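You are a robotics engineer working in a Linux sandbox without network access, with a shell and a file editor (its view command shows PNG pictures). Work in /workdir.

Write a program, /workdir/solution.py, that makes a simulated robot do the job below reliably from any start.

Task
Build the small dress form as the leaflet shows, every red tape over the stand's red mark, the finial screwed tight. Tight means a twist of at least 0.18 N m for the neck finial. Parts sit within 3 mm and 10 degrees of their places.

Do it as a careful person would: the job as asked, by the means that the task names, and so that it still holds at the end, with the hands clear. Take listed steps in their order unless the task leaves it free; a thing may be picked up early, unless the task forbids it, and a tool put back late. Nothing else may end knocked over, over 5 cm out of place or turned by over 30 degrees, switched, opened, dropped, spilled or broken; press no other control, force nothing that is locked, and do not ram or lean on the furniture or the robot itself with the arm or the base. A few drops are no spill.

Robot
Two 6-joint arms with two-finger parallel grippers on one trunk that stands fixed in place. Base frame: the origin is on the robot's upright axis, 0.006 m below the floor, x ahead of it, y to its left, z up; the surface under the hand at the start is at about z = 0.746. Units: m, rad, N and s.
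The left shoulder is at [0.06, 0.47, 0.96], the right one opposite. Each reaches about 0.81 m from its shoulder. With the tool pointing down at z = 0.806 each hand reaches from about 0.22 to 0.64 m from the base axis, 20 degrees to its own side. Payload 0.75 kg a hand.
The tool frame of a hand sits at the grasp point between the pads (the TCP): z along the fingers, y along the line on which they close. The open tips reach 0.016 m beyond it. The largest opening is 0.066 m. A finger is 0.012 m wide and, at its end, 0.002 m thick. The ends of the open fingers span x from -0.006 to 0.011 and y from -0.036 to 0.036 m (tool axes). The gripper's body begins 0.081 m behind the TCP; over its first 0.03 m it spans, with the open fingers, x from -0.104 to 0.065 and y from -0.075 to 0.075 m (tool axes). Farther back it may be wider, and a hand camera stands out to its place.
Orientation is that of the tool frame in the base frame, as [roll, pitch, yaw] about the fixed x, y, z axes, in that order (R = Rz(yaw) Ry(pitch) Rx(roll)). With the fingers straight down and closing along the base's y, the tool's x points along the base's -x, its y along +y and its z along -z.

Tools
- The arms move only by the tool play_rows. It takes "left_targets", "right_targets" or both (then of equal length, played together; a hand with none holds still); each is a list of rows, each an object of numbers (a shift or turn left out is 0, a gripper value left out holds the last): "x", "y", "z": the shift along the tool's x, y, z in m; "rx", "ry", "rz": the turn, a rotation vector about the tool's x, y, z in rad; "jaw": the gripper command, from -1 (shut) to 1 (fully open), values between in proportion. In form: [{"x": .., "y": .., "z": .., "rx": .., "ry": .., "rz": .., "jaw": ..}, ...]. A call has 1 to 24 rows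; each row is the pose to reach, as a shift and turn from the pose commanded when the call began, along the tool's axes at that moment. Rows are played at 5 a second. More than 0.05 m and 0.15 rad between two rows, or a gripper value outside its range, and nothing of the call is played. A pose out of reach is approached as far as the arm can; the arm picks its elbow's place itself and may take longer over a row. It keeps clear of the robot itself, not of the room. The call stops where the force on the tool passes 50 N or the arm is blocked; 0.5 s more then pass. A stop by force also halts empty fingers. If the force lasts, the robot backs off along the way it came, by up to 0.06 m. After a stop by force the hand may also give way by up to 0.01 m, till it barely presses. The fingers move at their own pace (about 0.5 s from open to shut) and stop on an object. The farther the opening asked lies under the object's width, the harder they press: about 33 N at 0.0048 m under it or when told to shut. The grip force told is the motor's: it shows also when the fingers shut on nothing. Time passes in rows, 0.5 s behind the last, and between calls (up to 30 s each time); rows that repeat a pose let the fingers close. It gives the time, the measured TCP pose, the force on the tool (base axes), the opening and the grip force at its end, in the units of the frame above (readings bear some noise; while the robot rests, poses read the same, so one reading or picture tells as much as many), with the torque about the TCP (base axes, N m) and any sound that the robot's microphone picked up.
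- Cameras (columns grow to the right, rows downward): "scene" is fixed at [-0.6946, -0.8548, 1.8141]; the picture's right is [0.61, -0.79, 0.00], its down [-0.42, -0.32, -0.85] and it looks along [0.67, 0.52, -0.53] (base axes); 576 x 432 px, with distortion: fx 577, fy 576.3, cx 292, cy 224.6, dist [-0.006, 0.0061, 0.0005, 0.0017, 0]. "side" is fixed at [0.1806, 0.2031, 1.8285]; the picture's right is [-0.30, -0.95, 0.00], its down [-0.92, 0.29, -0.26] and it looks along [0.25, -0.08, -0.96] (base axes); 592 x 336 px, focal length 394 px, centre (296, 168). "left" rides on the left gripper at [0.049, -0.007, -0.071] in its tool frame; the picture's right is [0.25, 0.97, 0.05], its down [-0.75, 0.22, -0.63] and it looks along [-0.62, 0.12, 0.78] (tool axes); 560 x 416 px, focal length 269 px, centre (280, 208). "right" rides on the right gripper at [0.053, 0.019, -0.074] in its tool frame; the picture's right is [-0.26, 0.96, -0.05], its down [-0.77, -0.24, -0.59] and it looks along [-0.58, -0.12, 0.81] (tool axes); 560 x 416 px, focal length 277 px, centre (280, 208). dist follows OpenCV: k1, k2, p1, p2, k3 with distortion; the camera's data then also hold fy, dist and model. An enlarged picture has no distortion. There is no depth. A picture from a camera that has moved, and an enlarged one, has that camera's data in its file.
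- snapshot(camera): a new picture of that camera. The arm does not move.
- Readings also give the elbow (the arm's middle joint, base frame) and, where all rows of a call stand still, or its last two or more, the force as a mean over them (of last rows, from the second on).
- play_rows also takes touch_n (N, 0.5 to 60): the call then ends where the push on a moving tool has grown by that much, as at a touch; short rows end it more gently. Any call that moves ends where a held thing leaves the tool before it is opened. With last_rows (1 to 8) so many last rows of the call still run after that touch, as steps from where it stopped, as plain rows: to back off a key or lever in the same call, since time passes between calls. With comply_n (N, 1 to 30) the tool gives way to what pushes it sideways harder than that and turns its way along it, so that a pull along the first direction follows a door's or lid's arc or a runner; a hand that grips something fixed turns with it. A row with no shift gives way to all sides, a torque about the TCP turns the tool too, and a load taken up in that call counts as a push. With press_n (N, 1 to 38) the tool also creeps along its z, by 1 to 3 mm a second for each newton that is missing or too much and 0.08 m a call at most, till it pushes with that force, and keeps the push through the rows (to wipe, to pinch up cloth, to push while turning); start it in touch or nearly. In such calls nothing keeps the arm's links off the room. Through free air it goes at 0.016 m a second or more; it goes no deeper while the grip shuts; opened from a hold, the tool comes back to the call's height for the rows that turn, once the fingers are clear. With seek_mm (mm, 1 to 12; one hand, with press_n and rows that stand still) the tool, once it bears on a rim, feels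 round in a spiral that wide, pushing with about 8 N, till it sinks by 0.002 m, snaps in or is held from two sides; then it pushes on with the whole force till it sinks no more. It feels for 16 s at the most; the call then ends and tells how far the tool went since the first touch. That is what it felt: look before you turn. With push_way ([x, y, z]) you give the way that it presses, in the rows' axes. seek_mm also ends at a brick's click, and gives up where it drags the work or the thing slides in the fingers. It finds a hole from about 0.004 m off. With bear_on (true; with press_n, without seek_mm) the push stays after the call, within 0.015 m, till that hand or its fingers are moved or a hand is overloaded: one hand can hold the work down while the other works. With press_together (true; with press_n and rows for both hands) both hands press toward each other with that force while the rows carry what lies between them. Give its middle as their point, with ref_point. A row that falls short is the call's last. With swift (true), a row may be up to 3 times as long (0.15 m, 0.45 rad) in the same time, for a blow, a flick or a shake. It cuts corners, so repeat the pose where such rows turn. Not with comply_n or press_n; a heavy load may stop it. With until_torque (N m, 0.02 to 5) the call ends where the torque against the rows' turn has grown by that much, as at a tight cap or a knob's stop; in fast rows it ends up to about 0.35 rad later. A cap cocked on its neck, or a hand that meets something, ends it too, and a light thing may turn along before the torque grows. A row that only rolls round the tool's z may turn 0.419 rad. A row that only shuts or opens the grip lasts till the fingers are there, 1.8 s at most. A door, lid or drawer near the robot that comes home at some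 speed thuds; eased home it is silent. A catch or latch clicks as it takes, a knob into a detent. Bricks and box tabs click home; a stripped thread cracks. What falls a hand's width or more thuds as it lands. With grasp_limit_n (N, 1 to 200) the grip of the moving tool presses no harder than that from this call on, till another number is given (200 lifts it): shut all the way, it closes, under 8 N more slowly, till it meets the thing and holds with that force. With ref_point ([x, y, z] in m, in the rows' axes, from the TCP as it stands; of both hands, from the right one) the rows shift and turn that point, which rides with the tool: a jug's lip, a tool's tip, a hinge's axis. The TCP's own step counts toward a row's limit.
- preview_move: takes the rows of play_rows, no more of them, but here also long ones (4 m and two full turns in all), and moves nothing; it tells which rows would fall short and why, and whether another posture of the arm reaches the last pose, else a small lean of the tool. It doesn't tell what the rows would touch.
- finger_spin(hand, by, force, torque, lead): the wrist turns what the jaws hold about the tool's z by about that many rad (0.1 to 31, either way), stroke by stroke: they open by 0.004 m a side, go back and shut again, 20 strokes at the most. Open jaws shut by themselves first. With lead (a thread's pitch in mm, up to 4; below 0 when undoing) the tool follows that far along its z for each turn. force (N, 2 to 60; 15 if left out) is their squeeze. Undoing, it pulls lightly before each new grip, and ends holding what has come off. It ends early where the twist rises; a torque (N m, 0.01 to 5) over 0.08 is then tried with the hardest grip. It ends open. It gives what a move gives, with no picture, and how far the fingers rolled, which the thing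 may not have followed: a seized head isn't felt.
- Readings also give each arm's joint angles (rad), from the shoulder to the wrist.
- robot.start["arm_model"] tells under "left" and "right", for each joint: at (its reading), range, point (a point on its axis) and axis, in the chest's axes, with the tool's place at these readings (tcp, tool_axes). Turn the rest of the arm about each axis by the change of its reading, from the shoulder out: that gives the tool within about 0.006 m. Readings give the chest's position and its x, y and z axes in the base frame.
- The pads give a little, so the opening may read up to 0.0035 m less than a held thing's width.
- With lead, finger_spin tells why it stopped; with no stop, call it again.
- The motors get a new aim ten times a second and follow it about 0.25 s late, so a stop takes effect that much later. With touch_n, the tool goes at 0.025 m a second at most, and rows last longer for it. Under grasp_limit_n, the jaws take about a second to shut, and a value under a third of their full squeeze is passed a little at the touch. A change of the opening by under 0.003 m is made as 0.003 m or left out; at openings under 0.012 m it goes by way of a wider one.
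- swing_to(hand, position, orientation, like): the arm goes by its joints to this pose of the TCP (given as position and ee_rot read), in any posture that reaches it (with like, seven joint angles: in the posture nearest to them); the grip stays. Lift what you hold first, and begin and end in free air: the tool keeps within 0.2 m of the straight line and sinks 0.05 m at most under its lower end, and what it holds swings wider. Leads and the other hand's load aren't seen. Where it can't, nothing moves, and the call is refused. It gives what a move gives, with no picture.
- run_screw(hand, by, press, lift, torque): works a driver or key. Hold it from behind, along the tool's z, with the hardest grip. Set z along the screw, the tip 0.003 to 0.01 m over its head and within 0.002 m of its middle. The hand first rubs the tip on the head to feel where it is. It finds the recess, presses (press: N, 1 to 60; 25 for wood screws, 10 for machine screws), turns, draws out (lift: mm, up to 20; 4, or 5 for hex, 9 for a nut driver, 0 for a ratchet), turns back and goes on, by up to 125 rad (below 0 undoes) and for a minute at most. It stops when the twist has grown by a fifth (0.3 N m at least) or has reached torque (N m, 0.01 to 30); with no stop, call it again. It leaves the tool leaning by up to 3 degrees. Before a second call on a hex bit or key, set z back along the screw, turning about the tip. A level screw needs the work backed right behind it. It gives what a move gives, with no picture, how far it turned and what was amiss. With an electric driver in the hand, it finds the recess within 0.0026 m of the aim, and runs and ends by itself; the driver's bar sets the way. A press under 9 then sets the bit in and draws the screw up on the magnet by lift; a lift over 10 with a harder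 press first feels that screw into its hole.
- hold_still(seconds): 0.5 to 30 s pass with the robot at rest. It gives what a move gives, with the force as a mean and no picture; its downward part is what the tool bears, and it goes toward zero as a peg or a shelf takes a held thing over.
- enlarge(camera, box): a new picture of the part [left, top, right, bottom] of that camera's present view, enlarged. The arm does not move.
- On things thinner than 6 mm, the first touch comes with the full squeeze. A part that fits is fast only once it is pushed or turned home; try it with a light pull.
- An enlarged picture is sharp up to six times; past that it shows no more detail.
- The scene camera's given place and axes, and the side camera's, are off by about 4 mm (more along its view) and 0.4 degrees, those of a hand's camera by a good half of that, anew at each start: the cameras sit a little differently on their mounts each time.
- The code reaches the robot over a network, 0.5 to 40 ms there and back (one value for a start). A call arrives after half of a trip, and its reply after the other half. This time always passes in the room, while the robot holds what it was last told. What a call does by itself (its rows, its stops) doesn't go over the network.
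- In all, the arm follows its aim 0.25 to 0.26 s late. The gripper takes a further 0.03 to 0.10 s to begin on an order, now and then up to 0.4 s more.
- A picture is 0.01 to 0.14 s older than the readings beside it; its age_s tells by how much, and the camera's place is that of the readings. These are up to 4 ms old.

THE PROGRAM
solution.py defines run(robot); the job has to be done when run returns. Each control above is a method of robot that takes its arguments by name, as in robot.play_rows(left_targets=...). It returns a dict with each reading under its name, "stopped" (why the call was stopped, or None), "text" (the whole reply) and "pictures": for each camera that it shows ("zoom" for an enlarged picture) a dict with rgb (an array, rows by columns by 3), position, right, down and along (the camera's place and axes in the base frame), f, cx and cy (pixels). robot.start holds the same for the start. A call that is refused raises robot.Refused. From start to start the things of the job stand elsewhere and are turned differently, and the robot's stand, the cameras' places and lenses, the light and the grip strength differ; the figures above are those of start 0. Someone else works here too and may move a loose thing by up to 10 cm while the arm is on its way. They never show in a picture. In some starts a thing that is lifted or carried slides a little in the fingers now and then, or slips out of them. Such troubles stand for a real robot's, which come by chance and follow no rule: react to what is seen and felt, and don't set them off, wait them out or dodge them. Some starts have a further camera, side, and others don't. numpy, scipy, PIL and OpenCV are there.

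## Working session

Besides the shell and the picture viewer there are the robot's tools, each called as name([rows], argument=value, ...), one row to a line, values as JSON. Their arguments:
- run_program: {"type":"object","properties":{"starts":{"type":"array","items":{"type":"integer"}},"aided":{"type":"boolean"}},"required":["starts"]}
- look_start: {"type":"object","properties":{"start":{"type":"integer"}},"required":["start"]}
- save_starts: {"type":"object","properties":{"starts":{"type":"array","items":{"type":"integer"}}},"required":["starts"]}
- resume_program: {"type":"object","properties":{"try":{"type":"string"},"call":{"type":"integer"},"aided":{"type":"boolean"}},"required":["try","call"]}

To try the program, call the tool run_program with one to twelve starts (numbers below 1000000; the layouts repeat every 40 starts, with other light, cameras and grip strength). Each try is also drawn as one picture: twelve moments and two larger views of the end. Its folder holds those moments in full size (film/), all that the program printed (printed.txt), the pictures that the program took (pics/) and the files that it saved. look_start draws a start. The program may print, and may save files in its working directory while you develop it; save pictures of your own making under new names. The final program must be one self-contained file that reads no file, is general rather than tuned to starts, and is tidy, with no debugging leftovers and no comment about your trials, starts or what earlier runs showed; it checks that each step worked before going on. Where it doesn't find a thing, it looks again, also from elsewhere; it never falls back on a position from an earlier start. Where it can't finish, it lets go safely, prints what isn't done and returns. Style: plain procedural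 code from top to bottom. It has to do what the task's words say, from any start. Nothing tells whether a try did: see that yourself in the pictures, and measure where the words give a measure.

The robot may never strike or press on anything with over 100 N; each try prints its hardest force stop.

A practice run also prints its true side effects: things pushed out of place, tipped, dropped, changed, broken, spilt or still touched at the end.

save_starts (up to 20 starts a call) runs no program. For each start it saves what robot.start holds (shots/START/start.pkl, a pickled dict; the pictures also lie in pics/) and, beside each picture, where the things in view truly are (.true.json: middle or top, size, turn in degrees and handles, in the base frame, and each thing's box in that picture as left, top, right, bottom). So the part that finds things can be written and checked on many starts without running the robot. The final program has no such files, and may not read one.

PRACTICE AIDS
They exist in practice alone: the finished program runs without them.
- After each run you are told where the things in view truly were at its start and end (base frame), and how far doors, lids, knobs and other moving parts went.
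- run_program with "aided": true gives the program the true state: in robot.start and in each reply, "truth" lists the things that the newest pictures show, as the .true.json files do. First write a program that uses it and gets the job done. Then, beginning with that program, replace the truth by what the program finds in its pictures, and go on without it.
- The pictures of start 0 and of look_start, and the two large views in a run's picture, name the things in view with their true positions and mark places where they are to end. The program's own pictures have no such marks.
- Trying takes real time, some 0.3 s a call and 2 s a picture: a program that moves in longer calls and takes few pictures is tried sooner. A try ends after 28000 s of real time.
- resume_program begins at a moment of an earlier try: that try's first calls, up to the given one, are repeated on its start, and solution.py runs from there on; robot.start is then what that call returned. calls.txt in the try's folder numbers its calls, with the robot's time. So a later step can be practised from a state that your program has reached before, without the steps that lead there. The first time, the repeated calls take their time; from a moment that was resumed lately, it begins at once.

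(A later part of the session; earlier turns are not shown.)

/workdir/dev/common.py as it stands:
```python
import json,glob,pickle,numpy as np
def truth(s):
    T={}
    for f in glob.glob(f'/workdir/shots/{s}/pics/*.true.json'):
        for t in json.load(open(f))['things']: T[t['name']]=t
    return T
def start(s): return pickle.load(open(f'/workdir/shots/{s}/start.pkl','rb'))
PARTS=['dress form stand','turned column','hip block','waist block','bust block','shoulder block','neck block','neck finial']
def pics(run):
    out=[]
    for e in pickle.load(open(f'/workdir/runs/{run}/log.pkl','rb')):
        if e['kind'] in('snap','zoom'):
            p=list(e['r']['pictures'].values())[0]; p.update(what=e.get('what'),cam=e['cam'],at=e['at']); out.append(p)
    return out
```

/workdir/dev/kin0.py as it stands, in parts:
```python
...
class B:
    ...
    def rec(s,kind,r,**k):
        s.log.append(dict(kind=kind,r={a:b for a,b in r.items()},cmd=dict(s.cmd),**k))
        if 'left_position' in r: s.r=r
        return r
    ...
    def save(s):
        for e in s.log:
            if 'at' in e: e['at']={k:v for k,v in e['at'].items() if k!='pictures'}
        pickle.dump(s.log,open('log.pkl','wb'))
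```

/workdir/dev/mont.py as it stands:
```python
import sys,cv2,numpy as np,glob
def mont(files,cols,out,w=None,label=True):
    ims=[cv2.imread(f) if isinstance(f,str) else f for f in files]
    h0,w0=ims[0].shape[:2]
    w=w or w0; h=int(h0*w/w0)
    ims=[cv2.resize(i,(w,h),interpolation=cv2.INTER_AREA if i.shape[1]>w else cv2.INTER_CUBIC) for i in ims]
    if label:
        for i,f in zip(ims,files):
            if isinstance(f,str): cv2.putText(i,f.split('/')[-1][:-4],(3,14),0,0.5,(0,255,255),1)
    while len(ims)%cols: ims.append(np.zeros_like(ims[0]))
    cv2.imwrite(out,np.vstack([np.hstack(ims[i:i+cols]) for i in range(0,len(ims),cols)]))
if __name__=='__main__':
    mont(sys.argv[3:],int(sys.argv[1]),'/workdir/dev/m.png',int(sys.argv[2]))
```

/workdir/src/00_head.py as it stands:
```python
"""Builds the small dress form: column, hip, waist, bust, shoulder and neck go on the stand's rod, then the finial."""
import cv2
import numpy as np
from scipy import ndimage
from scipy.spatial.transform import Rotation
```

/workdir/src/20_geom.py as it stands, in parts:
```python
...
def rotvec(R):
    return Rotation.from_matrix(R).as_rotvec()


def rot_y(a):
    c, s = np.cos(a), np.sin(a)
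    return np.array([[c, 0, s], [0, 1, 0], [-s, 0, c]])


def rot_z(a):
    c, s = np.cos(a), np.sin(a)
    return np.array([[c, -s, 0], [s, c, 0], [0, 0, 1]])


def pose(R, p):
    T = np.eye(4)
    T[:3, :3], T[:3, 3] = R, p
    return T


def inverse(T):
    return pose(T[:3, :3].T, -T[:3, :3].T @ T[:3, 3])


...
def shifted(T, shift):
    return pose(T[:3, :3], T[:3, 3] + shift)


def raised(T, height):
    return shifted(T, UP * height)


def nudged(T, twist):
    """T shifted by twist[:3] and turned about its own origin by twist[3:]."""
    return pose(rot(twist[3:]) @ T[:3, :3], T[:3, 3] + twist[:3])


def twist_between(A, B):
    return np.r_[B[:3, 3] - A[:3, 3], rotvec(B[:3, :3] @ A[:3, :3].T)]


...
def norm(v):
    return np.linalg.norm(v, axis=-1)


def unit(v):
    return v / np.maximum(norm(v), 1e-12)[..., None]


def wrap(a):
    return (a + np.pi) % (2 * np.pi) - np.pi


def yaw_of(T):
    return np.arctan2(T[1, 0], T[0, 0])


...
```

```bash
cd /workdir/dev && cat sag2.py && python3 sag2.py | tail -40; cat leaf3.py | head -40; python3 -c "
import pickle
for k,v in pickle.load(open('shapes.pkl','rb')).items(): 
    import numpy as np
    print(k,[tuple(round(float(x),1) for x in r) for r in v['rows']],{a:b for a,b in v.items() if a!='rows'})"
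```

```text
from leaf3 import *
import cv2
im=np.full((900,1500,3),255,np.uint8)
for k,f in enumerate(['008_start18','006_start1','006_start8','006_start24']):
    log=pickle.load(open(f'../runs/{f}/log.pkl','rb')); rows=[]; prev=None; sw=False
    for e in log:
        if e['kind'] not in('go','swing','hold'): continue
        sw|=e['kind']=='swing'
        q=q6(e['r'],'left'); qc=ik('left',*e['cmd']['left'])
        if qc is None or not sw: continue
        ax,pt,tau=chain('left',q); p=pose(e['r'],'left')[0]
        tq=np.cross(ax,p-pt)@e['r']['left_ft_force']+ax@e['r']['left_torque']
        if prev is not None: rows.append((q,qc,q-prev[0],qc-prev[1],tau,tq))
        prev=(q,qc)
    A=np.array(rows)
    for j in range(6):
        y=(A[:,1,j]-A[:,0,j])*1000; M=np.c_[A[:,5,j],A[:,4,j],np.ones(len(y))]; x=np.linalg.lstsq(M,y,rcond=1e-6)[0]
        print(f,j,'e~tq,tau,1',x,(M@x-y).std().round(2),y.std().round(2))
        if k<3 and j<3:
            for a,b,t in zip(A[:,2,j]*1000,y,A[:,4,j]):
                cv2.circle(im,(int(250+500*j+np.clip(a*5,-230,230)),int(120+300*k-b*4)),2,(int(255-30*t),0,int(30*t)),-1)
            for v in range(-40,30,10): cv2.line(im,(500*j+20,120+300*k-v*4),(500*j+480,120+300*k-v*4),(200,200,200) if v else (0,0,0))
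cv2.imwrite('m.png',im)
008_start18 0 e~tq,tau,1 [-2.34  0.    1.25] 3.35 3.51
008_start18 1 e~tq,tau,1 [-11.13  -2.88  -4.34] 13.25 15.56
008_start18 2 e~tq,tau,1 [-4.29 -0.28 -3.53] 5.27 7.35
008_start18 3 e~tq,tau,1 [ -8.01 -19.6   -2.64] 4.85 7.01
008_start18 4 e~tq,tau,1 [ 0.03 -5.18 -0.43] 4.22 4.27
008_start18 5 e~tq,tau,1 [ -12.36 -384.02    4.11] 6.67 6.71
006_start1 0 e~tq,tau,1 [-0.97  0.   -0.01] 3.79 3.85
006_start1 1 e~tq,tau,1 [ -9.71   3.22 -32.59] 13.23 15.47
006_start1 2 e~tq,tau,1 [-5.44 -3.77  6.43] 4.93 9.1
006_start1 3 e~tq,tau,1 [ -0.19 -15.42   0.97] 5.9 7.74
006_start1 4 e~tq,tau,1 [ 1.43 -4.5  -0.47] 4.51 4.81
006_start1 5 e~tq,tau,1 [-33.4   -5.4    1.76] 6.24 6.32
006_start8 0 e~tq,tau,1 [-2.01  0.   -0.42] 3.29 3.47
006_start8 1 e~tq,tau,1 [-13.14   4.6  -42.21] 11.99 16.57
006_start8 2 e~tq,tau,1 [-4.84 -4.72 11.16] 4.58 7.31
006_start8 3 e~tq,tau,1 [ -0.92 -16.89   1.74] 6.03 7.83
006_start8 4 e~tq,tau,1 [  1.28 -12.34   0.73] 4.95 5.55
006_start8 5 e~tq,tau,1 [-16.45  16.78  -0.2 ] 5.49 5.54
006_start24 0 e~tq,tau,1 [-2.37  0.    0.18] 3.23 3.49
006_start24 1 e~tq,tau,1 [ -5.01   0.84 -19.91] 14.34 14.89
006_start24 2 e~tq,tau,1 [-5.52 -2.33  1.77] 5.29 9.97
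006_start24 3 e~tq,tau,1 [  1.34 -14.7    0.26] 4.83 6.6
006_start24 4 e~tq,tau,1 [ 1.54 -7.76  0.19] 4.62 5.09
006_start24 5 e~tq,tau,1 [-10.96 -39.93   1.22] 4.01 4.23
import pickle,cv2,numpy as np
from common import *
from kin0 import *
from scipy.optimize import least_squares
np.set_printoptions(linewidth=200,suppress=True,precision=2)
out=pickle.load(open('leaf2.pkl','rb'))
E=lambda v:Rot.from_rotvec(v).as_matrix()
Lg=lambda R:Rot.from_matrix(R).as_rotvec()
def chain(h,q):
    g=SG[h]; R0=Rz(g*q[0]); e=SH[h]+R0@Ry(q[1]+A1)[:,2]*L1
    R2=R0@Ry(q[1]+q[2]); w=e+R2[:,2]*L2; R3=R2@Rz(g*q[3]); R=R3@Ry(q[4])@Rz(g*q[5])
    ax=np.array([g*R0[:,2],R0[:,1],R0[:,1],g*R2[:,2],R3[:,1],g*R[:,2]]); pt=np.array([SH[h],SH[h],e,w,w,w])
    coms=[(0.79,SH[h]+0.7*(e-SH[h]),1),(0.32,e+0.105*R2[:,2],2),(0.41,e+0.25*R2[:,2],3),(0.115,w+0.047*R[:,2],4),(0.6,w+0.09*R[:,2]-0.012*R[:,0],5)]
    tau=np.array([sum(ax[j]@np.cross(c-pt[j],[0,0,-9.81*m]) for m,c,k in coms if k>=j) for j in range(6)])
    return ax,pt,tau
def prep(s):
    C=[d for d in out[s] if d['what']=='cal']
    for d in C:
        p=d['p']; d['Rr']=Rot.from_matrix(np.c_[p['right'],p['down'],p['along']]).as_matrix(); d['q']=q6(d['at'],'left'); d['ax'],d['pt'],d['tau']=chain('left',d['q'])
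        d['tcp'],d['Rt']=pose(d['at'],'left'); qc=ik('left',*d['cmd']['left']); d['qc']=qc if qc is not None else d['q']
    return C
def resid(C,x,mode):
    RL=E(x[:3]); res=[]
    for d in C:
        Rtrue=RL@d['R']; ttrue=RL@d['t']*(1+x[6])+x[3:6]
        R=d['Rr']@E(x[7:10]); t=d['p']['position']+d['Rr']@x[10:13]
        dq=x[13:19]*('o' in mode)+x[19:25]*d['tau']*('g' in mode)+x[25:31]*np.tanh(d['tau']/0.02)*('b' in mode)+(x[31:37]*np.sin(d['q'])+x[37:43]*np.cos(d['q']))*('s' in mode)+x[43:49]*d['q']*('l' in mode)
        for j in range(5,-1,-1):
            Q=E(d['ax'][j]*dq[j]); R=Q@R; t=d['pt'][j]+Q@(t-d['pt'][j])
        res.append(np.r_[(ttrue-t)*1000,np.degrees(Lg(Rtrue@R.T))*4])
    return np.array(res)
if __name__=='__main__':
  for s in out:
    C=prep(s); d=C[0]; RL=d['Rr']@d['R'].T; x0=np.r_[Lg(RL),d['p']['position']-RL@d['t'],np.zeros(43)]
    for d in out[s]:
        if d['what']=='leaflet':
            p=d['p']; RL=np.c_[p['right'],p['down'],p['along']]@d['R'].T; print(d['cam'],np.degrees(Lg(RL)),1000*(p['position']-RL@d['t']))
    for mode in ('','o','og','ogb','ogbl','ogbs'):
        f=least_squares(lambda x:np.r_[resid(C,x,mode).ravel(),x[6]*500,x[7:10]*100,x[10:13]*200,x[13:]*5],x0,loss='soft_l1',max_nfev=15)
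        r=resid(C,f.x,mode); print(s,mode,'rms',np.sqrt((r**2).mean(0))/[1,1,1,4,4,4],np.degrees(f.x[:3]),f.x[3:7]*1000)
stand [(0.0, 60.0), (7.0, 60.0), (8.0, 58.0), (15.0, 20.0), (18.0, 18.0), (18.0, 4.5), (233.0, 4.5), (239.0, 3.0), (239.0, 3.0), (248.5, 3.0), (250.0, 1.8)] {'square': (5, 6, 7), 'samples': 260, 'diamond': [(0, -54, 9.5), (7, -43, 11.3), (0, -31, 13.5), (-7, -43, 11.3)]}
column [(0.0, 15.9), (10.0, 16.0), (14.0, 10.8), (30.8, 11.0), (35.0, 15.9), (45.0, 16.0)] {'bore': np.float64(6.184557323837743)}
hip [(0.0, 40.0, 23.8, 22.1), (7.5, 39.8, 24.5, 25.0), (15.0, 40.9, 24.5, 27.9), (22.5, 40.9, 24.5, 29.2), (30.0, 39.9, 24.2, 28.3), (37.5, 38.0, 23.8, 26.9), (45.0, 36.2, 23.3, 25.3)] {'power': np.float64(2.2857761714114924), 'hole': np.float64(4.392725836538076), 'band': np.float64(19.793042592724422)}
waist [(0.0, 36.2, 23.3, 25.4), (5.9, 33.6, 22.4, 23.4), (11.7, 30.9, 21.2, 21.2), (17.6, 28.5, 20.3, 19.5), (23.4, 27.7, 20.1, 18.6), (29.3, 28.0, 20.3, 18.7), (35.1, 28.4, 20.6, 18.9), (41.0, 29.9, 22.1, 19.5)] {'power': np.float64(2.290902659674441), 'hole': np.float64(4.41437535483656), 'band': np.float64(22.950525966064124)}
bust [(0.0, 30.0, 22.2, 19.4), (5.4, 31.5, 24.7, 20.3), (10.9, 32.5, 26.6, 21.3), (16.3, 34.2, 28.8, 21.9), (21.7, 35.1, 28.8, 22.2), (27.1, 35.5, 27.4, 22.7), (32.6, 35.9, 25.5, 22.9), (38.0, 37.1, 23.9, 23.0)] {'power': np.float64(2.2890937967389946), 'hole': np.float64(4.41332938271684), 'band': np.float64(17.575655926294168)}
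shoulder [(0.0, 36.8, 23.8, 22.7), (6.0, 39.0, 21.4, 22.2), (12.0, 40.0, 19.8, 21.4), (16.0, 39.6, 18.7, 20.6), (19.0, 39.0, 18.2, 19.8), (22.0, 37.7, 17.5, 19.0), (25.0, 33.7, 16.5, 17.8), (29.0, 25.0, 15.2, 15.8), (33.0, 14.9, 13.7, 13.8)] {'power': np.float64(2.294139361956696), 'hole': np.float64(4.393057122563109)}
neck [(0.0, 15.1, 13.7, 13.6), (3.0, 13.8, 13.2, 13.4), (7.0, 12.9, 12.7, 13.0), (13.0, 12.6, 12.4, 12.7), (19.0, 12.6, 12.6, 12.6)] {'power': np.float64(2.317603893604183), 'hole': np.float64(4.387754905664117), 'band': np.float64(3.8682033842976753)}
finial [(0.0, 12.4), (15.2, 12.5), (16.2, 12.0), (19.5, 4.0), (24.1, 7.0), (28.0, 3.2)] {}
```

```bash
cd /workdir && cat > src/10_const.py <<'EOF'

UP = np.array([0.0, 0.0, 1.0])

# The arms: shoulder places, link lengths and joint ranges.
HANDS = ("left", "right")
OTHER = {"left": "right", "right": "left"}
SIDE = {"left": 1, "right": -1}
SHOULDER = {hand: np.array([0.06, 0.47 * SIDE[hand], 0.96]) for hand in HANDS}
UPPER_ARM, UPPER_ARM_SLANT = np.hypot(0.3, 0.05955), np.arctan2(0.05955, 0.3)
FOREARM, HAND_LENGTH = 0.3, 0.1997
JOINT_LOW = np.array([-3.054, -1.815, 0.035, -3.054, -1.8326, -3.054])
JOINT_HIGH = np.array([3.054, 1.2217, 3.107, 3.054, 2.199, 3.054])
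HOME = np.array([-0.2, -0.6, 1.8, 0.0, 1.7, 0.0])
# A joint's aim has to lead it by SAG, and by FRICTION more in the way it is to move.
SAG = np.array([0.0, -0.0195, -0.0055, 0.0, 0.0, 0.0])
FRICTION = np.array([0.003, 0.0165, 0.008, 0.004, 0.004, 0.004])
FULL_OPENING = 0.066
EOF
cat > src/30_arm.py <<'EOF'

# ---------------------------------------------------------------- the arms

def chain(hand, q):
    """The tool's pose at joint angles q, each joint's axis, and a point on each axis."""
    way = -SIDE[hand]
    waist = rot_z(way * q[0])
    elbow = SHOULDER[hand] + waist @ rot_y(q[1] + UPPER_ARM_SLANT)[:, 2] * UPPER_ARM
    forearm = waist @ rot_y(q[1] + q[2]) @ rot_z(way * q[3])
    wrist = elbow + forearm[:, 2] * FOREARM
    R = forearm @ rot_y(q[4]) @ rot_z(way * q[5])
    axes = np.array([way * UP, waist[:, 1], waist[:, 1], way * forearm[:, 2], forearm[:, 1], way * R[:, 2]])
    return pose(R, wrist + R[:, 2] * HAND_LENGTH), axes, np.array([SHOULDER[hand]] * 2 + [elbow] + [wrist] * 3)


def forward(hand, q):
    return chain(hand, q)[0]


def jacobian(hand, q, point):
    _, axes, pivots = chain(hand, q)
    return np.c_[np.cross(axes, point - pivots), axes].T


def postures(hand, T):
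    """Joint angles for tool poses T (of any leading shape), and how far each keeps from the arm's limits."""
    way, R = -SIDE[hand], T[..., :3, :3]
    w = T[..., :3, 3] - R[..., 2] * HAND_LENGTH - SHOULDER[hand]
    heading, out = np.arctan2(w[..., 1], w[..., 0]), norm(w[..., :2])
    cosine = (norm(w) ** 2 - UPPER_ARM ** 2 - FOREARM ** 2) / (2 * UPPER_ARM * FOREARM)
    bend = np.arccos(np.clip(cosine, -1, 1))
    lean = np.arctan2(out, w[..., 2]) - np.arctan2(FOREARM * np.sin(bend), UPPER_ARM + FOREARM * np.cos(bend))
    ahead = np.stack([np.cos(heading), np.sin(heading), 0 * heading], -1)
    c, s = np.cos(lean + bend)[..., None], np.sin(lean + bend)[..., None]
    W = np.stack([c * ahead - s * UP, np.cross(UP, ahead), s * ahead + c * UP], -2) @ R
    q = np.stack([way * heading, lean - UPPER_ARM_SLANT, bend + UPPER_ARM_SLANT, way * np.arctan2(W[..., 1, 2], W[..., 0, 2]),
                  np.arccos(np.clip(W[..., 2, 2], -1, 1)), way * np.arctan2(W[..., 2, 1], -W[..., 2, 0])], -1)
    room = np.minimum(q - JOINT_LOW, JOINT_HIGH - q).min(-1) - 0.07
    return q, np.minimum(room, np.minimum(bend, q[..., 4]) - 0.3)


def posture(hand, T):
    return postures(hand, T)[0]
EOF
cat > dev/t_lib.py <<'EOF'
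import time,pickle
def joints(job,h): return np.delete(np.array(job['read'][h+'_joint angles']),2)
def read_pose(job,h): return pose(Rotation.from_euler('xyz',job['read'][h+'_ee_rot']).as_matrix(),job['read'][h+'_position'])
def rq(job,h): return posture(h,read_pose(job,h))
def tool(az,down,roll=0): return rot_z(az)@rot_y(np.pi/2+down)@rot_z(roll)
def log(*a):
    with open('log.txt','a') as f, np.printoptions(precision=3,suppress=True,linewidth=200): print(*a,file=f)
def play(job,h,aims,jaw=None,**kw):
    P=[]; last=job['aim'][h]
    for A in aims:
        tw=twist_between(last,A); n=max(1,int(np.ceil(max(norm(tw[:3])/0.045,norm(tw[3:])/0.14))))
        P+=[nudged(last,tw*k/n) for k in range(1,n+1)]; last=A
    for i in range(0,len(P),24):
        rows=[]
        for A in P[i:i+24]:
            D=inverse(job['aim'][h])@A; d=dict(zip(('x','y','z','rx','ry','rz'),map(float,np.r_[D[:3,3],rotvec(D[:3,:3])])))
            if jaw is not None: d['jaw']=jaw
            rows.append(d)
        r=job['robot'].play_rows(**{h+'_targets':rows},**kw); job['aim'][h]=A; job['read']=r
        odd={k:v for k,v in r.items() if not k.startswith(('left_','right_','chest')) and k not in('time_s','text','pictures','truth') and v is not None}
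        if odd: log('ODD',odd)
    return r
def follow(job,h,Q,hold=1,**kw):
    last=rq(job,h); way=job['way'][h]; aims=[]
    for q in Q:
        way=np.clip(way+(q-last)/0.001,-1,1); last=q
        aims.append(forward(h,q+SAG+job['bias'][h]+FRICTION*way))
    job['way'][h]=way; job['goal'][h]=forward(h,last)
    return play(job,h,aims+aims[-1:]*hold,**kw)
def jgo(job,h,q):
    q0=rq(job,h); n=int(np.abs(q-q0).sum()/0.1)+2
    return follow(job,h,[q0+(q-q0)*k/n for k in range(1,n+1)],2)
def line(job,h,T,step=0.01,**kw):
    T0=read_pose(job,h); tw=twist_between(T0,T); n=max(1,int(np.ceil(max(norm(tw[:3])/step,norm(tw[3:])/(step*8)))))
    return follow(job,h,[posture(h,nudged(T0,tw*k/n)) for k in range(1,n+1)],**kw)
def settle(job,h,T,n=6,tol=0.0005,verbose=False):
    qt=posture(h,T)
    for i in range(n):
        e=twist_between(read_pose(job,h),T); q=rq(job,h)
        if verbose: log('   settle',i,e*1000,(qt-q)*1000,(posture(h,job['aim'][h])-q-SAG)*1000)
        if norm(e[:3])<tol and norm(e[3:])<0.006: break
        d=qt-q; lead=posture(h,job['aim'][h])-q-SAG-job['bias'][h]; s=np.sign(d)
        need=abs(d)>np.array([.6,.6,.8,1.5,1.5,3])*1e-3
        lead=np.where(need,d+s*np.maximum(s*lead,0.7*FRICTION),lead)
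        job['way'][h]=np.where(need,s,job['way'][h])
        play(job,h,[forward(h,q+SAG+job['bias'][h]+lead)])
    job['goal'][h]=T
    return twist_between(read_pose(job,h),T)*1000
N=dict(zip(['stand','column','hip','waist','bust','shoulder','neck','finial'],['dress form stand','turned column','hip block','waist block','bust block','shoulder block','neck block','neck finial']))
def tru(job,n=None,cams=('side','scene')):
    for c in cams:
        if c in job['robot'].start['pictures']:
            got={t['name']:t for t in job['robot'].snapshot(camera=c)['truth']}; job['T'].update(got)
            if n and N[n] in got: break
    if n: return job['T'][N[n]]
def show(job,n,msg=''):
    t=tru(job,n,('side','scene','left','right')); log(msg,n,t['centre'],t['yaw'],t['tilt'],t['foot_top_z']); return t
def place_of(t): return pose(rot_z(np.radians(t['yaw'])),t['centre'][:2]+[t['foot_top_z'][0]])
def begin(robot):
    job=dict(robot=robot,read=robot.start,way={h:np.zeros(6) for h in HANDS},bias={h:np.zeros(6) for h in HANDS},goal={},T={t['name']:t for t in robot.start.get('truth',[])})
    job['aim']={h:read_pose(job,h) for h in HANDS}
    for h in HANDS:
        T=job['aim'][h].copy(); T[2,3]=1.08; d=T[:3,3]-SHOULDER[h]; az=np.arctan2(d[1],d[0])
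        for l in np.arange(0,0.8,0.05):
            A=pose(rot_z(az)@rot_y(-l)@rot_z(-az)@T[:3,:3],T[:3,3])
            if postures(h,A)[1]>0.05: break
        line(job,h,A,0.02)
    for h in HANDS: jgo(job,h,HOME)
    return job
EOF
cat > dev/t1.py <<'EOF'
def run(robot):
    job=begin(robot); h='left'; tru(job)
    S=place_of(show(job,'stand','start')); d=S[:3,3]-SHOULDER[h]; az=np.arctan2(d[1],d[0])
    best=max(((postures(h,pose(tool(a,0.5),S[:3,3]+UP*0.09))[1],a) for a in yaw_of(S)+np.arange(4)*np.pi/2)); log(best)
    G=pose(tool(best[1],0.5),S[:3,3]+UP*0.09); P=shifted(G,-G[:3,2]*0.05)
    jgo(job,h,posture(h,raised(P,0.25))); line(job,h,P,0.02); log(settle(job,h,P,verbose=True)); line(job,h,G); log(settle(job,h,G,verbose=True))
    robot.snapshot(camera=h)
    r=play(job,h,[job['aim'][h]],jaw=-1); log(r['text']); show(job,'stand','gripped')
    robot.snapshot(camera=h)
    line(job,h,raised(G,0.03),0.005); log(settle(job,h,raised(G,0.03),verbose=True)); show(job,'stand','lifted'); log(robot.hold_still(seconds=1)['text'])
    G2=nudged(G,np.r_[-unit(d*[1,1,0])*0.07,0,0,0.6*np.sign(wrap(best[1]-az))]); log(postures(h,G2))
    line(job,h,raised(G2,0.03)); show(job,'stand','carried'); line(job,h,raised(G2,-0.003),0.005); show(job,'stand','down')
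    play(job,h,[job['aim'][h]],jaw=1); show(job,'stand','open'); P=shifted(G2,-G2[:3,2]*0.06); line(job,h,P)
    for z in (-0.05,0,0.06,0.12,0.16):
        line(job,h,raised(P,z),0.02); robot.snapshot(camera=h)
    line(job,h,raised(P,0.25),0.02); jgo(job,h,HOME)
EOF
cat > dev/mk.sh <<'EOF'
#!/bin/bash
cd /workdir; cat src/00_head.py src/10_const.py src/20_geom.py src/30_arm.py dev/t_lib.py dev/$1.py > solution.py
EOF
chmod +x dev/mk.sh; dev/mk.sh t1; python3 -c "
exec(open('solution.py').read())
for h in HANDS:
    q=np.array([.3,.2,1.5,.4,1.,-.7]); print(postures(h,forward(h,q)), postures(h,np.array([forward(h,q)]*2))[1])
"
```

```text
(array([ 0.3,  0.2,  1.5,  0.4,  1. , -0.7]), np.float64(0.7000000000000002)) [0.7 0.7]
(array([ 0.3,  0.2,  1.5,  0.4,  1. , -0.7]), np.float64(0.7000000000000002)) [0.7 0.7]
```

run_program(starts=[8], aided=true)

```text
start 8: the program ran to its end; ended at 91 s after 61 calls; force stops 1, the hardest at 50 N; side effects: none; picture: runs/010_start8/film.png
truly, at the start (base frame, m): dress form stand middle [0.37, -0.012, 0.868], turned -89.0 degrees; turned column middle [0.272, -0.266, 0.766], turned 148.0 degrees; hip block middle [0.513, 0.044, 0.766], turned 159.0 degrees; waist block middle [0.454, -0.221, 0.764], turned 152.0 degrees; bust block middle [0.464, 0.337, 0.762], turned -46.0 degrees; shoulder block middle [0.616, -0.106, 0.76], turned 158.0 degrees; neck block middle [0.308, 0.115, 0.753], turned 117.0 degrees; neck finial middle [0.323, -0.15, 0.757], turned 93.0 degrees; dress form leaflet middle [0.749, 0.241, 0.882], turned -98.0 degrees
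truly, at the end (base frame, m): dress form stand middle [0.317, 0.06, 0.868], turned -123.0 degrees; turned column middle [0.272, -0.266, 0.766], turned 148.0 degrees; hip block middle [0.513, 0.044, 0.766], turned 159.0 degrees; waist block middle [0.454, -0.221, 0.764], turned 152.0 degrees; bust block middle [0.464, 0.337, 0.762], turned -46.0 degrees; shoulder block middle [0.616, -0.106, 0.76], turned 158.0 degrees; neck block middle [0.3, 0.134, 0.753], turned 122.0 degrees; neck finial middle [0.323, -0.15, 0.757], turned 93.0 degrees; floss box middle [0.244, -0.522, 0.752], turned -31.0 degrees; needle box middle [0.374, -0.599, 0.751], turned -54.0 degrees; pink mailer left inner wall middle [0.317, -0.663, 0.745], turned to 0.0 degrees (shut 90.0, open 0.0)
truly, parts that move: pink mailer left inner wall turns from 90 (shut) to 0 (open) degrees: 0 at the start, 0 to 0 on the way, 0 at the end
```

```bash
cd /workdir && cat runs/010_start8/log.txt; python3 dev/mont.py 4 400 runs/010_start8/pics/*left.png
```

```text
ODD {"left joints allow a turn about the tool's z of": [3.665, -2.269]}
ODD {"right joints allow a turn about the tool's z of": [2.094, -4.014]}
ODD {"left joints allow a turn about the tool's z of": [3.142, -2.967]}
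ODD {"left joints allow a turn about the tool's z of": [2.967, -2.967]}
ODD {"right joints allow a turn about the tool's z of": [2.443, -3.491]}
ODD {"right joints allow a turn about the tool's z of": [2.967, -2.967]}
ODD {"right joints allow a turn about the tool's z of": [2.967, -2.967]}
start stand [0.37, -0.012, 0.868] -89.0 0 [0.743, 0.993]
(np.float64(0.38162341472940936), np.float64(-1.5533430342749532))
ODD {"left joints allow a turn about the tool's z of": [2.443, -3.665]}
ODD {"left joints allow a turn about the tool's z of": [1.745, -4.189]}
ODD {"left joints allow a turn about the tool's z of": [1.745, -4.363]}
ODD {"left joints allow a turn about the tool's z of": [0.698, -5.411]}
   settle 0 [-1.766  2.272 -8.629  7.206 18.378  1.314] [-2.565 15.566  5.121  4.255  6.063 -1.269] [-1.012 32.066  9.506  8.255 10.063 -5.269]
ODD {"left joints allow a turn about the tool's z of": [0.698, -5.411]}
   settle 1 [-0.766  0.672 -1.529  4.18   1.774  4.093] [ 1.624 -0.5    5.12   4.825 -5.015 -2.384] [-0.476 31.566 14.626 13.08   5.048 -6.384]
ODD {"left joints allow a turn about the tool's z of": [0.698, -5.411]}
   settle 2 [-0.466 -1.128  1.371 -0.76  -1.74  -3.598] [ 1.967 -1.676 -2.888 -4.728  0.041  4.205] [ 4.067 30.39  11.739  8.352 -2.759  0.205]
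ODD {"left joints allow a turn about the tool's z of": [0.698, -5.411]}
   settle 3 [-2.166  0.872 -1.029 -0.865  5.552  0.078] [ 0.86  -1.072  8.218  6.694  3.299 -4.323] [  4.928 -12.622   2.618   3.894   0.499  -1.523]
ODD {"left joints allow a turn about the tool's z of": [0.698, -5.411]}
   settle 4 [-2.366  1.572 -1.729  2.136  9.867  3.167] [ 0.637 -1.769 10.489  5.568  1.14   0.594] [  5.564 -14.391  16.089   9.462   3.94   -2.206]
ODD {"left joints allow a turn about the tool's z of": [0.698, -5.411]}
   settle 5 [-0.666  0.872 -0.329 -0.824  1.71  -0.903] [-1.236 -0.7    3.875  1.504  3.145 -2.71 ] [  4.328 -15.091  19.964  10.966   5.945  -5.51 ]
ODD {"left joints allow a turn about the tool's z of": [0.698, -5.411]}
[-1.266  0.072 -0.729  3.217 -0.702 -0.351]
ODD {"left joints allow a turn about the tool's z of": [0.698, -5.236]}
   settle 0 [-5.7    3.2   -9.8   11.115 15.055 -4.561] [  2.106  10.191  16.64    8.888   5.638 -11.388] [ 5.106 26.691  8.64  12.888  1.638 -7.388]
ODD {"left joints allow a turn about the tool's z of": [0.698, -5.236]}
   settle 1 [-4.2    2.    -3.5    5.1    7.511 -6.454] [ 1.313  0.321 12.226  0.176  5.444 -3.718] [  6.42   27.012  20.866  13.064   8.244 -11.106]
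ODD {"left joints allow a turn about the tool's z of": [0.698, -5.236]}
   settle 2 [-0.8    0.5   -0.6    1.209 -0.261 -3.23 ] [-0.222 -0.042  2.057 -2.14   1.789 -1.466] [  6.197  26.649  22.924  10.748  10.032 -12.572]
ODD {"left joints allow a turn about the tool's z of": [0.698, -5.236]}
   settle 3 [ 2.3   -0.5    2.1   -9.804  0.659 10.856] [-1.451 -0.89  -0.008 18.804  0.736 -8.827] [  4.969  25.801  22.915  16.004  10.769 -19.933]
ODD {"left joints allow a turn about the tool's z of": [0.698, -5.411]}
   settle 4 [ 0.5   -1.9    1.5   -2.835  4.104  8.715] [ 3.724 -0.957 -3.034  8.14  -5.561  5.751] [  1.624 -12.507  19.889  24.144   4.472 -14.182]
ODD {"left joints allow a turn about the tool's z of": [0.698, -5.411]}
   settle 5 [ -3.9     0.7    -2.6    11.467  -7.981 -14.264] [  4.028  -1.278   5.907 -13.04   -2.872  -4.815] [  6.128 -13.785   0.307  11.104  -5.672  -2.015]
ODD {"left joints allow a turn about the tool's z of": [0.698, -5.411]}
[-1.1    0.9   -0.1   -7.865 10.859  2.465]
ODD {"left joints allow a turn about the tool's z of": [0.698, -5.411]}
time_s: 50.1
left_position: [0.373, -0.0124, 0.834]
left_ee_rot: [3.11, 1.067, 1.564]
left_ft_force: [4.4, -5.1, -0.6]
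left_mean force: [3.86, -3.45, -2.11]
left_torque: [-0.03, -0.02, -0.02]
left_opening: 0.007
left_grasp_force: 33.3
left_joint angles: [0.785, 0.684, 0.0, 1.73, 1.822, 0.668, -2.335]
left_elbow: [0.227, 0.303, 1.1549]
right_position: [0.2579, -0.514, 1.1596]
right_ee_rot: [3.12, 0.267, 2.937]
right_ft_force: [3.5, -0.1, 4.5]
right_mean force: [3.13, -0.04, 4.21]
right_torque: [-0.02, 0.11, -0.01]
right_opening: 0.066
right_grasp_force: 0.1
right_joint angles: [-0.251, -0.625, 0.0, 1.805, 0.033, 1.696, -0.044]
right_elbow: [-0.063, -0.4381, 1.238]
left joints allow a turn about the tool's z of: [0.698, -5.411]
chest position: [0.0, -0.0002, 0.9599]
chest axes: [[1.0, 0.0, -0.0001], [0.0, 1.0, 0.0001], [0.0001, -0.0001, 1.0]]
gripped stand [0.365, -0.012, 0.868] -91.0 0 [0.743, 0.993]
ODD {"left joints allow a turn about the tool's z of": [0.873, -5.236]}
   settle 0 [  3.9    -5.4    28.9   -46.974 -23.506   1.007] [ -1.09  -45.775  -4.352   8.409  11.842   3.759] [  1.91  -62.275   3.648   4.409   7.842   7.759]
ODD {'stopped': 'stopped in row 1 (left hand): the arm was blocked; the commanded pose is now the measured one', "left joints allow a turn about the tool's z of": [0.698, -5.236], 'stops so far': 1, 'stopped in row 1 (left hand)': 'the arm was blocked; the commanded pose is now the measured one'}
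   settle 1 [  4.3    -5.5    29.    -48.801 -27.194   4.046] [ -0.417 -46.183  -2.454  17.824   9.271  -5.901] [  -2.517 -108.457   -8.054   22.233   17.113    1.857]
ODD {"left joints allow a turn about the tool's z of": [0.698, -5.236], 'stops so far': 1}
   settle 2 [  4.4    -5.4    28.9   -48.774 -27.243   2.047] [ -1.301 -45.411  -3.615  14.799  11.125  -4.777] [  -3.401 -153.868  -11.669   37.032   28.238   -7.577]
ODD {"left joints allow a turn about the tool's z of": [0.698, -5.236], 'stops so far': 1}
   settle 3 [  4.6    -3.8    26.7   -34.665 -28.446   1.693] [ -1.826 -45.884  -3.652  -3.948   2.349   8.734] [  -5.227 -199.752  -15.321   33.084   30.588    1.157]
ODD {'stopped': 'stopped in row 1 (left hand): the arm was blocked; the commanded pose is now the measured one', "left joints allow a turn about the tool's z of": [0.698, -5.236], 'stops so far': 2, 'stopped in row 1 (left hand)': 'the arm was blocked; the commanded pose is now the measured one'}
   settle 4 [  8.2    -3.9    28.6   -44.404 -18.235  21.233] [ -5.274 -46.052  -4.627  15.815   1.247  10.728] [ -10.501 -245.804  -19.948   13.015   31.835   13.528]
ODD {"left joints allow a turn about the tool's z of": [0.698, -5.236], 'stops so far': 2}
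   settle 5 [  7.1    -4.     28.7   -43.518 -32.49    8.643] [ -4.406 -46.847  -4.081  11.364   3.087  -3.804] [ -14.907 -292.652  -24.029   24.379   33.675    9.724]
ODD {"left joints allow a turn about the tool's z of": [0.698, -5.236], 'stops so far': 2}
[  7.1    -4.     28.6   -42.467 -32.964   7.525]
lifted stand [0.356, -0.006, 0.868] -93.0 0 [0.743, 0.993]
time_s: 58.8
left_position: [0.363, -0.0079, 0.8344]
left_ee_rot: [-3.079, 1.027, 1.635]
left_ft_force: [2.6, -4.3, -18.0]
left_mean force: [2.43, -4.88, -17.56]
left_torque: [0.05, 0.04, 0.06]
left_opening: 0.0067
left_grasp_force: 33.5
left_joint angles: [0.789, 0.661, 0.0, 1.745, 1.735, 0.663, -2.222]
left_elbow: [0.223, 0.3059, 1.16]
right_position: [0.2579, -0.514, 1.1596]
right_ee_rot: [3.12, 0.267, 2.937]
right_ft_force: [0.9, -1.0, 2.4]
right_mean force: [1.0, -0.47, 2.1]
right_torque: [0.04, 0.09, 0.03]
right_opening: 0.066
right_grasp_force: 0.0
right_joint angles: [-0.251, -0.625, 0.0, 1.805, 0.033, 1.696, -0.042]
right_elbow: [-0.063, -0.4381, 1.238]
chest position: [0.0, -0.0001, 0.9599]
chest axes: [[1.0, 0.0, -0.0001], [0.0, 1.0, 0.0], [0.0001, 0.0, 1.0]]
stops so far: 2
(array([ 0.644,  0.747,  1.603,  1.238,  1.186, -2.269]), np.float64(0.4046024320804729))
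ODD {"left joints allow a turn about the tool's z of": [0.873, -5.236], 'stops so far': 2}
carried stand [0.319, 0.06, 0.868] -123.0 0 [0.743, 0.993]
ODD {'stopped': 'stopped in row 4 (left hand): the force on the tool passed its limit at 50 N (the readings are from after the stop); the commanded pose is now the measured one', "left joints allow a turn about the tool's z of": [0.698, -5.236], 'stops so far': '3, the hardest at 50 N', 'stopped in row 4 (left hand)': 'the force on the tool passed its limit at 50 N (the readings are from after the stop); the commanded pose is now the measured one'}
down stand [0.319, 0.06, 0.868] -123.0 0 [0.743, 0.993]
ODD {"left joints allow a turn about the tool's z of": [0.698, -5.236], 'stops so far': '3, the hardest at 50 N'}
open stand [0.319, 0.06, 0.868] -123.0 0 [0.743, 0.993]
ODD {"left joints allow a turn about the tool's z of": [0.698, -5.236], 'stops so far': '3, the hardest at 50 N'}
ODD {"left joints allow a turn about the tool's z of": [0.698, -5.236], 'stops so far': '3, the hardest at 50 N'}
ODD {"left joints allow a turn about the tool's z of": [0.698, -5.236], 'stops so far': '3, the hardest at 50 N'}
ODD {"left joints allow a turn about the tool's z of": [0.873, -5.061], 'stops so far': '3, the hardest at 50 N'}
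ODD {"left joints allow a turn about the tool's z of": [1.047, -4.887], 'stops so far': '3, the hardest at 50 N'}
ODD {"left joints allow a turn about the tool's z of": [1.222, -4.887], 'stops so far': '3, the hardest at 50 N'}
ODD {"left joints allow a turn about the tool's z of": [1.396, -4.538], 'stops so far': '3, the hardest at 50 N'}
ODD {"left joints allow a turn about the tool's z of": [2.094, -3.84], 'stops so far': '3, the hardest at 50 N'}
ODD {"left joints allow a turn about the tool's z of": [2.967, -2.967], 'stops so far': '3, the hardest at 50 N'}
ODD {"left joints allow a turn about the tool's z of": [3.142, -2.793], 'stops so far': '3, the hardest at 50 N'}
```

View /workdir/dev/m.png

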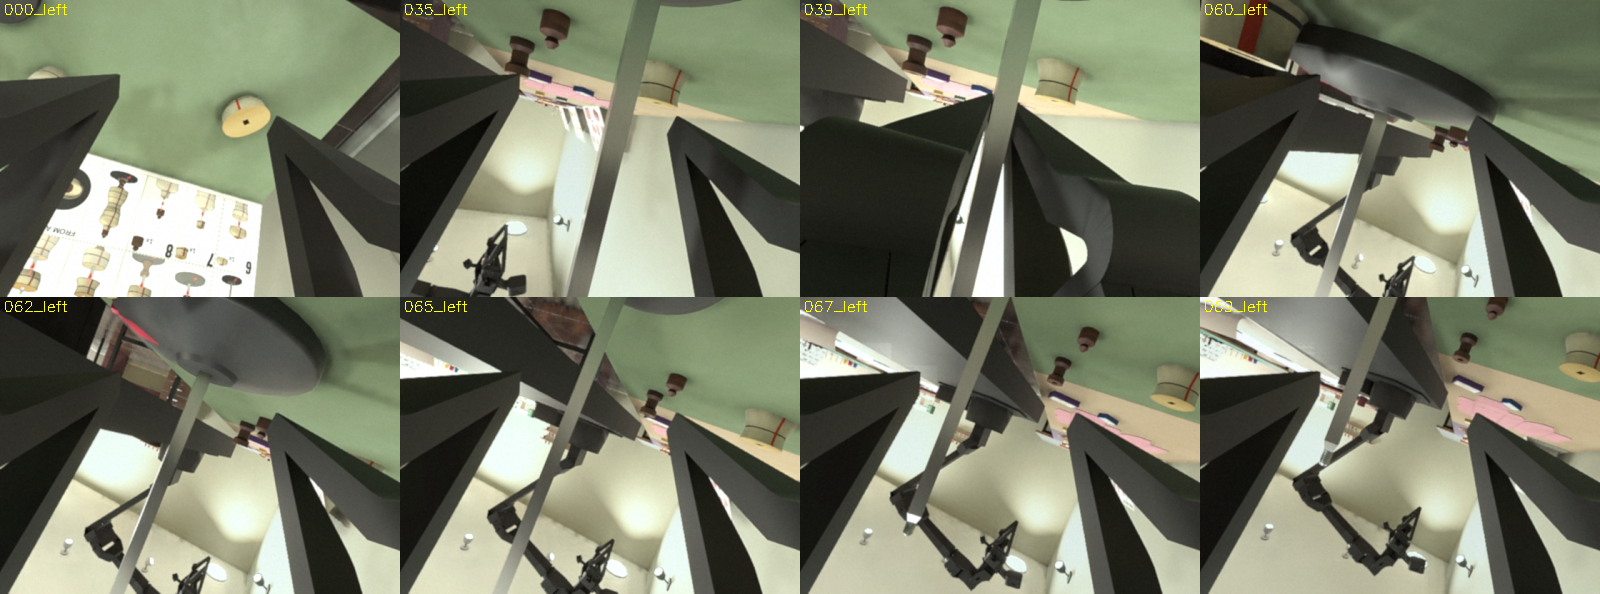

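```bash
cd /workdir && python3 - <<'EOF'
s=open('dev/t_lib.py').read()
s=s.replace("""and k not in('time_s','text','pictures','truth') and v is not None}
        if odd: log('ODD',odd)""","""and 'allow' not in k and k not in('time_s','text','pictures','truth','stops so far') and v is not None}
        if odd: log('ODD',odd)
        if r['stopped'] or any('out of reach' in k for k in r): job['aim'][h]=read_pose(job,h); break""")
s=s.replace("""    for h in HANDS: jgo(job,h,HOME)
""","""    for h in HANDS: jgo(job,h,HOME); sync(job,h)
""")
s+="""
def sync(job,h):
    T=job['aim'][h]
    job['read']=job['robot'].swing_to(hand=h,position=T[:3,3].tolist(),orientation=Rotation.from_matrix(T[:3,:3]).as_euler('xyz').tolist(),like=np.insert(posture(h,T),2,0).tolist())
"""
open('dev/t_lib.py','w').write(s)
EOF
cat > dev/t2.py <<'EOF'
def run(robot):
    job=begin(robot); out=[]
    for h in HANDS:
        T=pose(tool(-1.5*SIDE[h],0.55),[0.4,0.1*SIDE[h],1.08]); q0=posture(h,T); jgo(job,h,q0)
        amp=np.array([1,2.5,1.5,1.2,1,1])*0.001; rec=[]
        for k in list(range(0,25))+list(range(25,-25,-1))+list(range(-25,25))+[25]*8+list(range(25,-25,-4))+list(range(-25,25,4)):
            qc=q0+SAG+amp*k; r=play(job,h,[forward(h,qc)]); rec.append(np.r_[qc-SAG-q0,rq(job,h)-q0,r['time_s']])
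        out.append(rec); jgo(job,h,HOME)
    np.save('stairs.npy',np.array(out))
EOF
dev/mk.sh t2
```

```text
(no output)
```

run_program(starts=[48,1005], aided=true)

```text
start 48: the program ran to its end; ended at 303 s after 338 calls; force stops 0; side effects: none; picture: runs/011_start48/film.png
truly, at the start (base frame, m): dress form stand middle [0.37, -0.012, 0.868], turned -89.0 degrees; turned column middle [0.272, -0.266, 0.766], turned 148.0 degrees; hip block middle [0.513, 0.044, 0.766], turned 159.0 degrees; waist block middle [0.454, -0.221, 0.764], turned 152.0 degrees; bust block middle [0.464, 0.337, 0.762], turned -46.0 degrees; shoulder block middle [0.616, -0.106, 0.76], turned 158.0 degrees; neck block middle [0.308, 0.115, 0.753], turned 117.0 degrees; neck finial middle [0.323, -0.15, 0.757], turned 93.0 degrees; dress form leaflet middle [0.749, 0.241, 0.882], turned -98.0 degrees
truly, at the end (base frame, m): dress form stand middle [0.37, -0.012, 0.868], turned -89.0 degrees; turned column middle [0.272, -0.266, 0.766], turned 148.0 degrees; hip block middle [0.513, 0.044, 0.766], turned 159.0 degrees; waist block middle [0.454, -0.221, 0.764], turned 152.0 degrees; bust block middle [0.464, 0.337, 0.762], turned -46.0 degrees; shoulder block middle [0.616, -0.106, 0.76], turned 158.0 degrees; neck block middle [0.308, 0.115, 0.753], turned 117.0 degrees; neck finial middle [0.323, -0.15, 0.757], turned 93.0 degrees; floss box middle [0.244, -0.522, 0.752], turned -31.0 degrees; needle box middle [0.374, -0.599, 0.751], turned -54.0 degrees; pink mailer left inner wall middle [0.317, -0.663, 0.745], turned to 0.0 degrees (shut 90.0, open 0.0)
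truly, parts that move: pink mailer left inner wall turns from 90 (shut) to 0 (open) degrees: 0 at the start, 0 to 0 on the way, 0 at the end

start 1005: the program ran to its end; ended at 309 s after 338 calls; force stops 0; side effects: none; picture: runs/011_start1005/film.png
truly, at the start (base frame, m): dress form stand middle [0.422, 0.007, 0.868], turned 3.0 degrees; turned column middle [0.45, -0.19, 0.765], turned -160.0 degrees; hip block middle [0.286, -0.204, 0.765], turned 23.0 degrees; waist block middle [0.459, 0.319, 0.763], turned 62.0 degrees; bust block middle [0.372, 0.223, 0.761], turned 98.0 degrees; shoulder block middle [0.424, -0.324, 0.759], turned 151.0 degrees; neck block middle [0.517, -0.101, 0.752], turned 92.0 degrees; neck finial middle [0.289, -0.035, 0.756], turned -116.0 degrees; dress form leaflet middle [0.617, 0.282, 0.879], turned -85.0 degrees
truly, at the end (base frame, m): dress form stand middle [0.422, 0.007, 0.868], turned 3.0 degrees; turned column middle [0.45, -0.19, 0.765], turned -160.0 degrees; hip block middle [0.286, -0.204, 0.765], turned 23.0 degrees; waist block middle [0.459, 0.319, 0.763], turned 62.0 degrees; bust block middle [0.372, 0.223, 0.761], turned 98.0 degrees; shoulder block middle [0.424, -0.324, 0.759], turned 151.0 degrees; neck block middle [0.517, -0.101, 0.752], turned 92.0 degrees; neck finial middle [0.289, -0.035, 0.756], turned -116.0 degrees; floss box middle [0.367, -0.547, 0.751], turned -37.0 degrees
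```

```bash
cd /workdir && python3 - <<'EOF'
import numpy as np,cv2,glob
im=np.full((1000,1500,3),255,np.uint8); row=0
for f in sorted(glob.glob('runs/011*/stairs.npy')):
    for A in np.load(f):
        for j in range(6):
            k=115/np.abs(A[:,j]).max(); o=np.array([125+250*j,125+250*row])
            P=(np.c_[A[:,j],-A[:,6+j]]*k+o).astype(np.int32)
            cv2.line(im,tuple(o+[-115,115]),tuple(o+[115,-115]),(200,200,200))
            cv2.polylines(im,[P[:133]],False,(255,0,0)); cv2.polylines(im,[P[133:]],False,(0,0,255))
        row+=1
print(np.diff(A[:,12])[:5])
cv2.imwrite('dev/m.png',im)
EOF
```

```text
[0.7 0.7 0.7 0.8 0.7]
```

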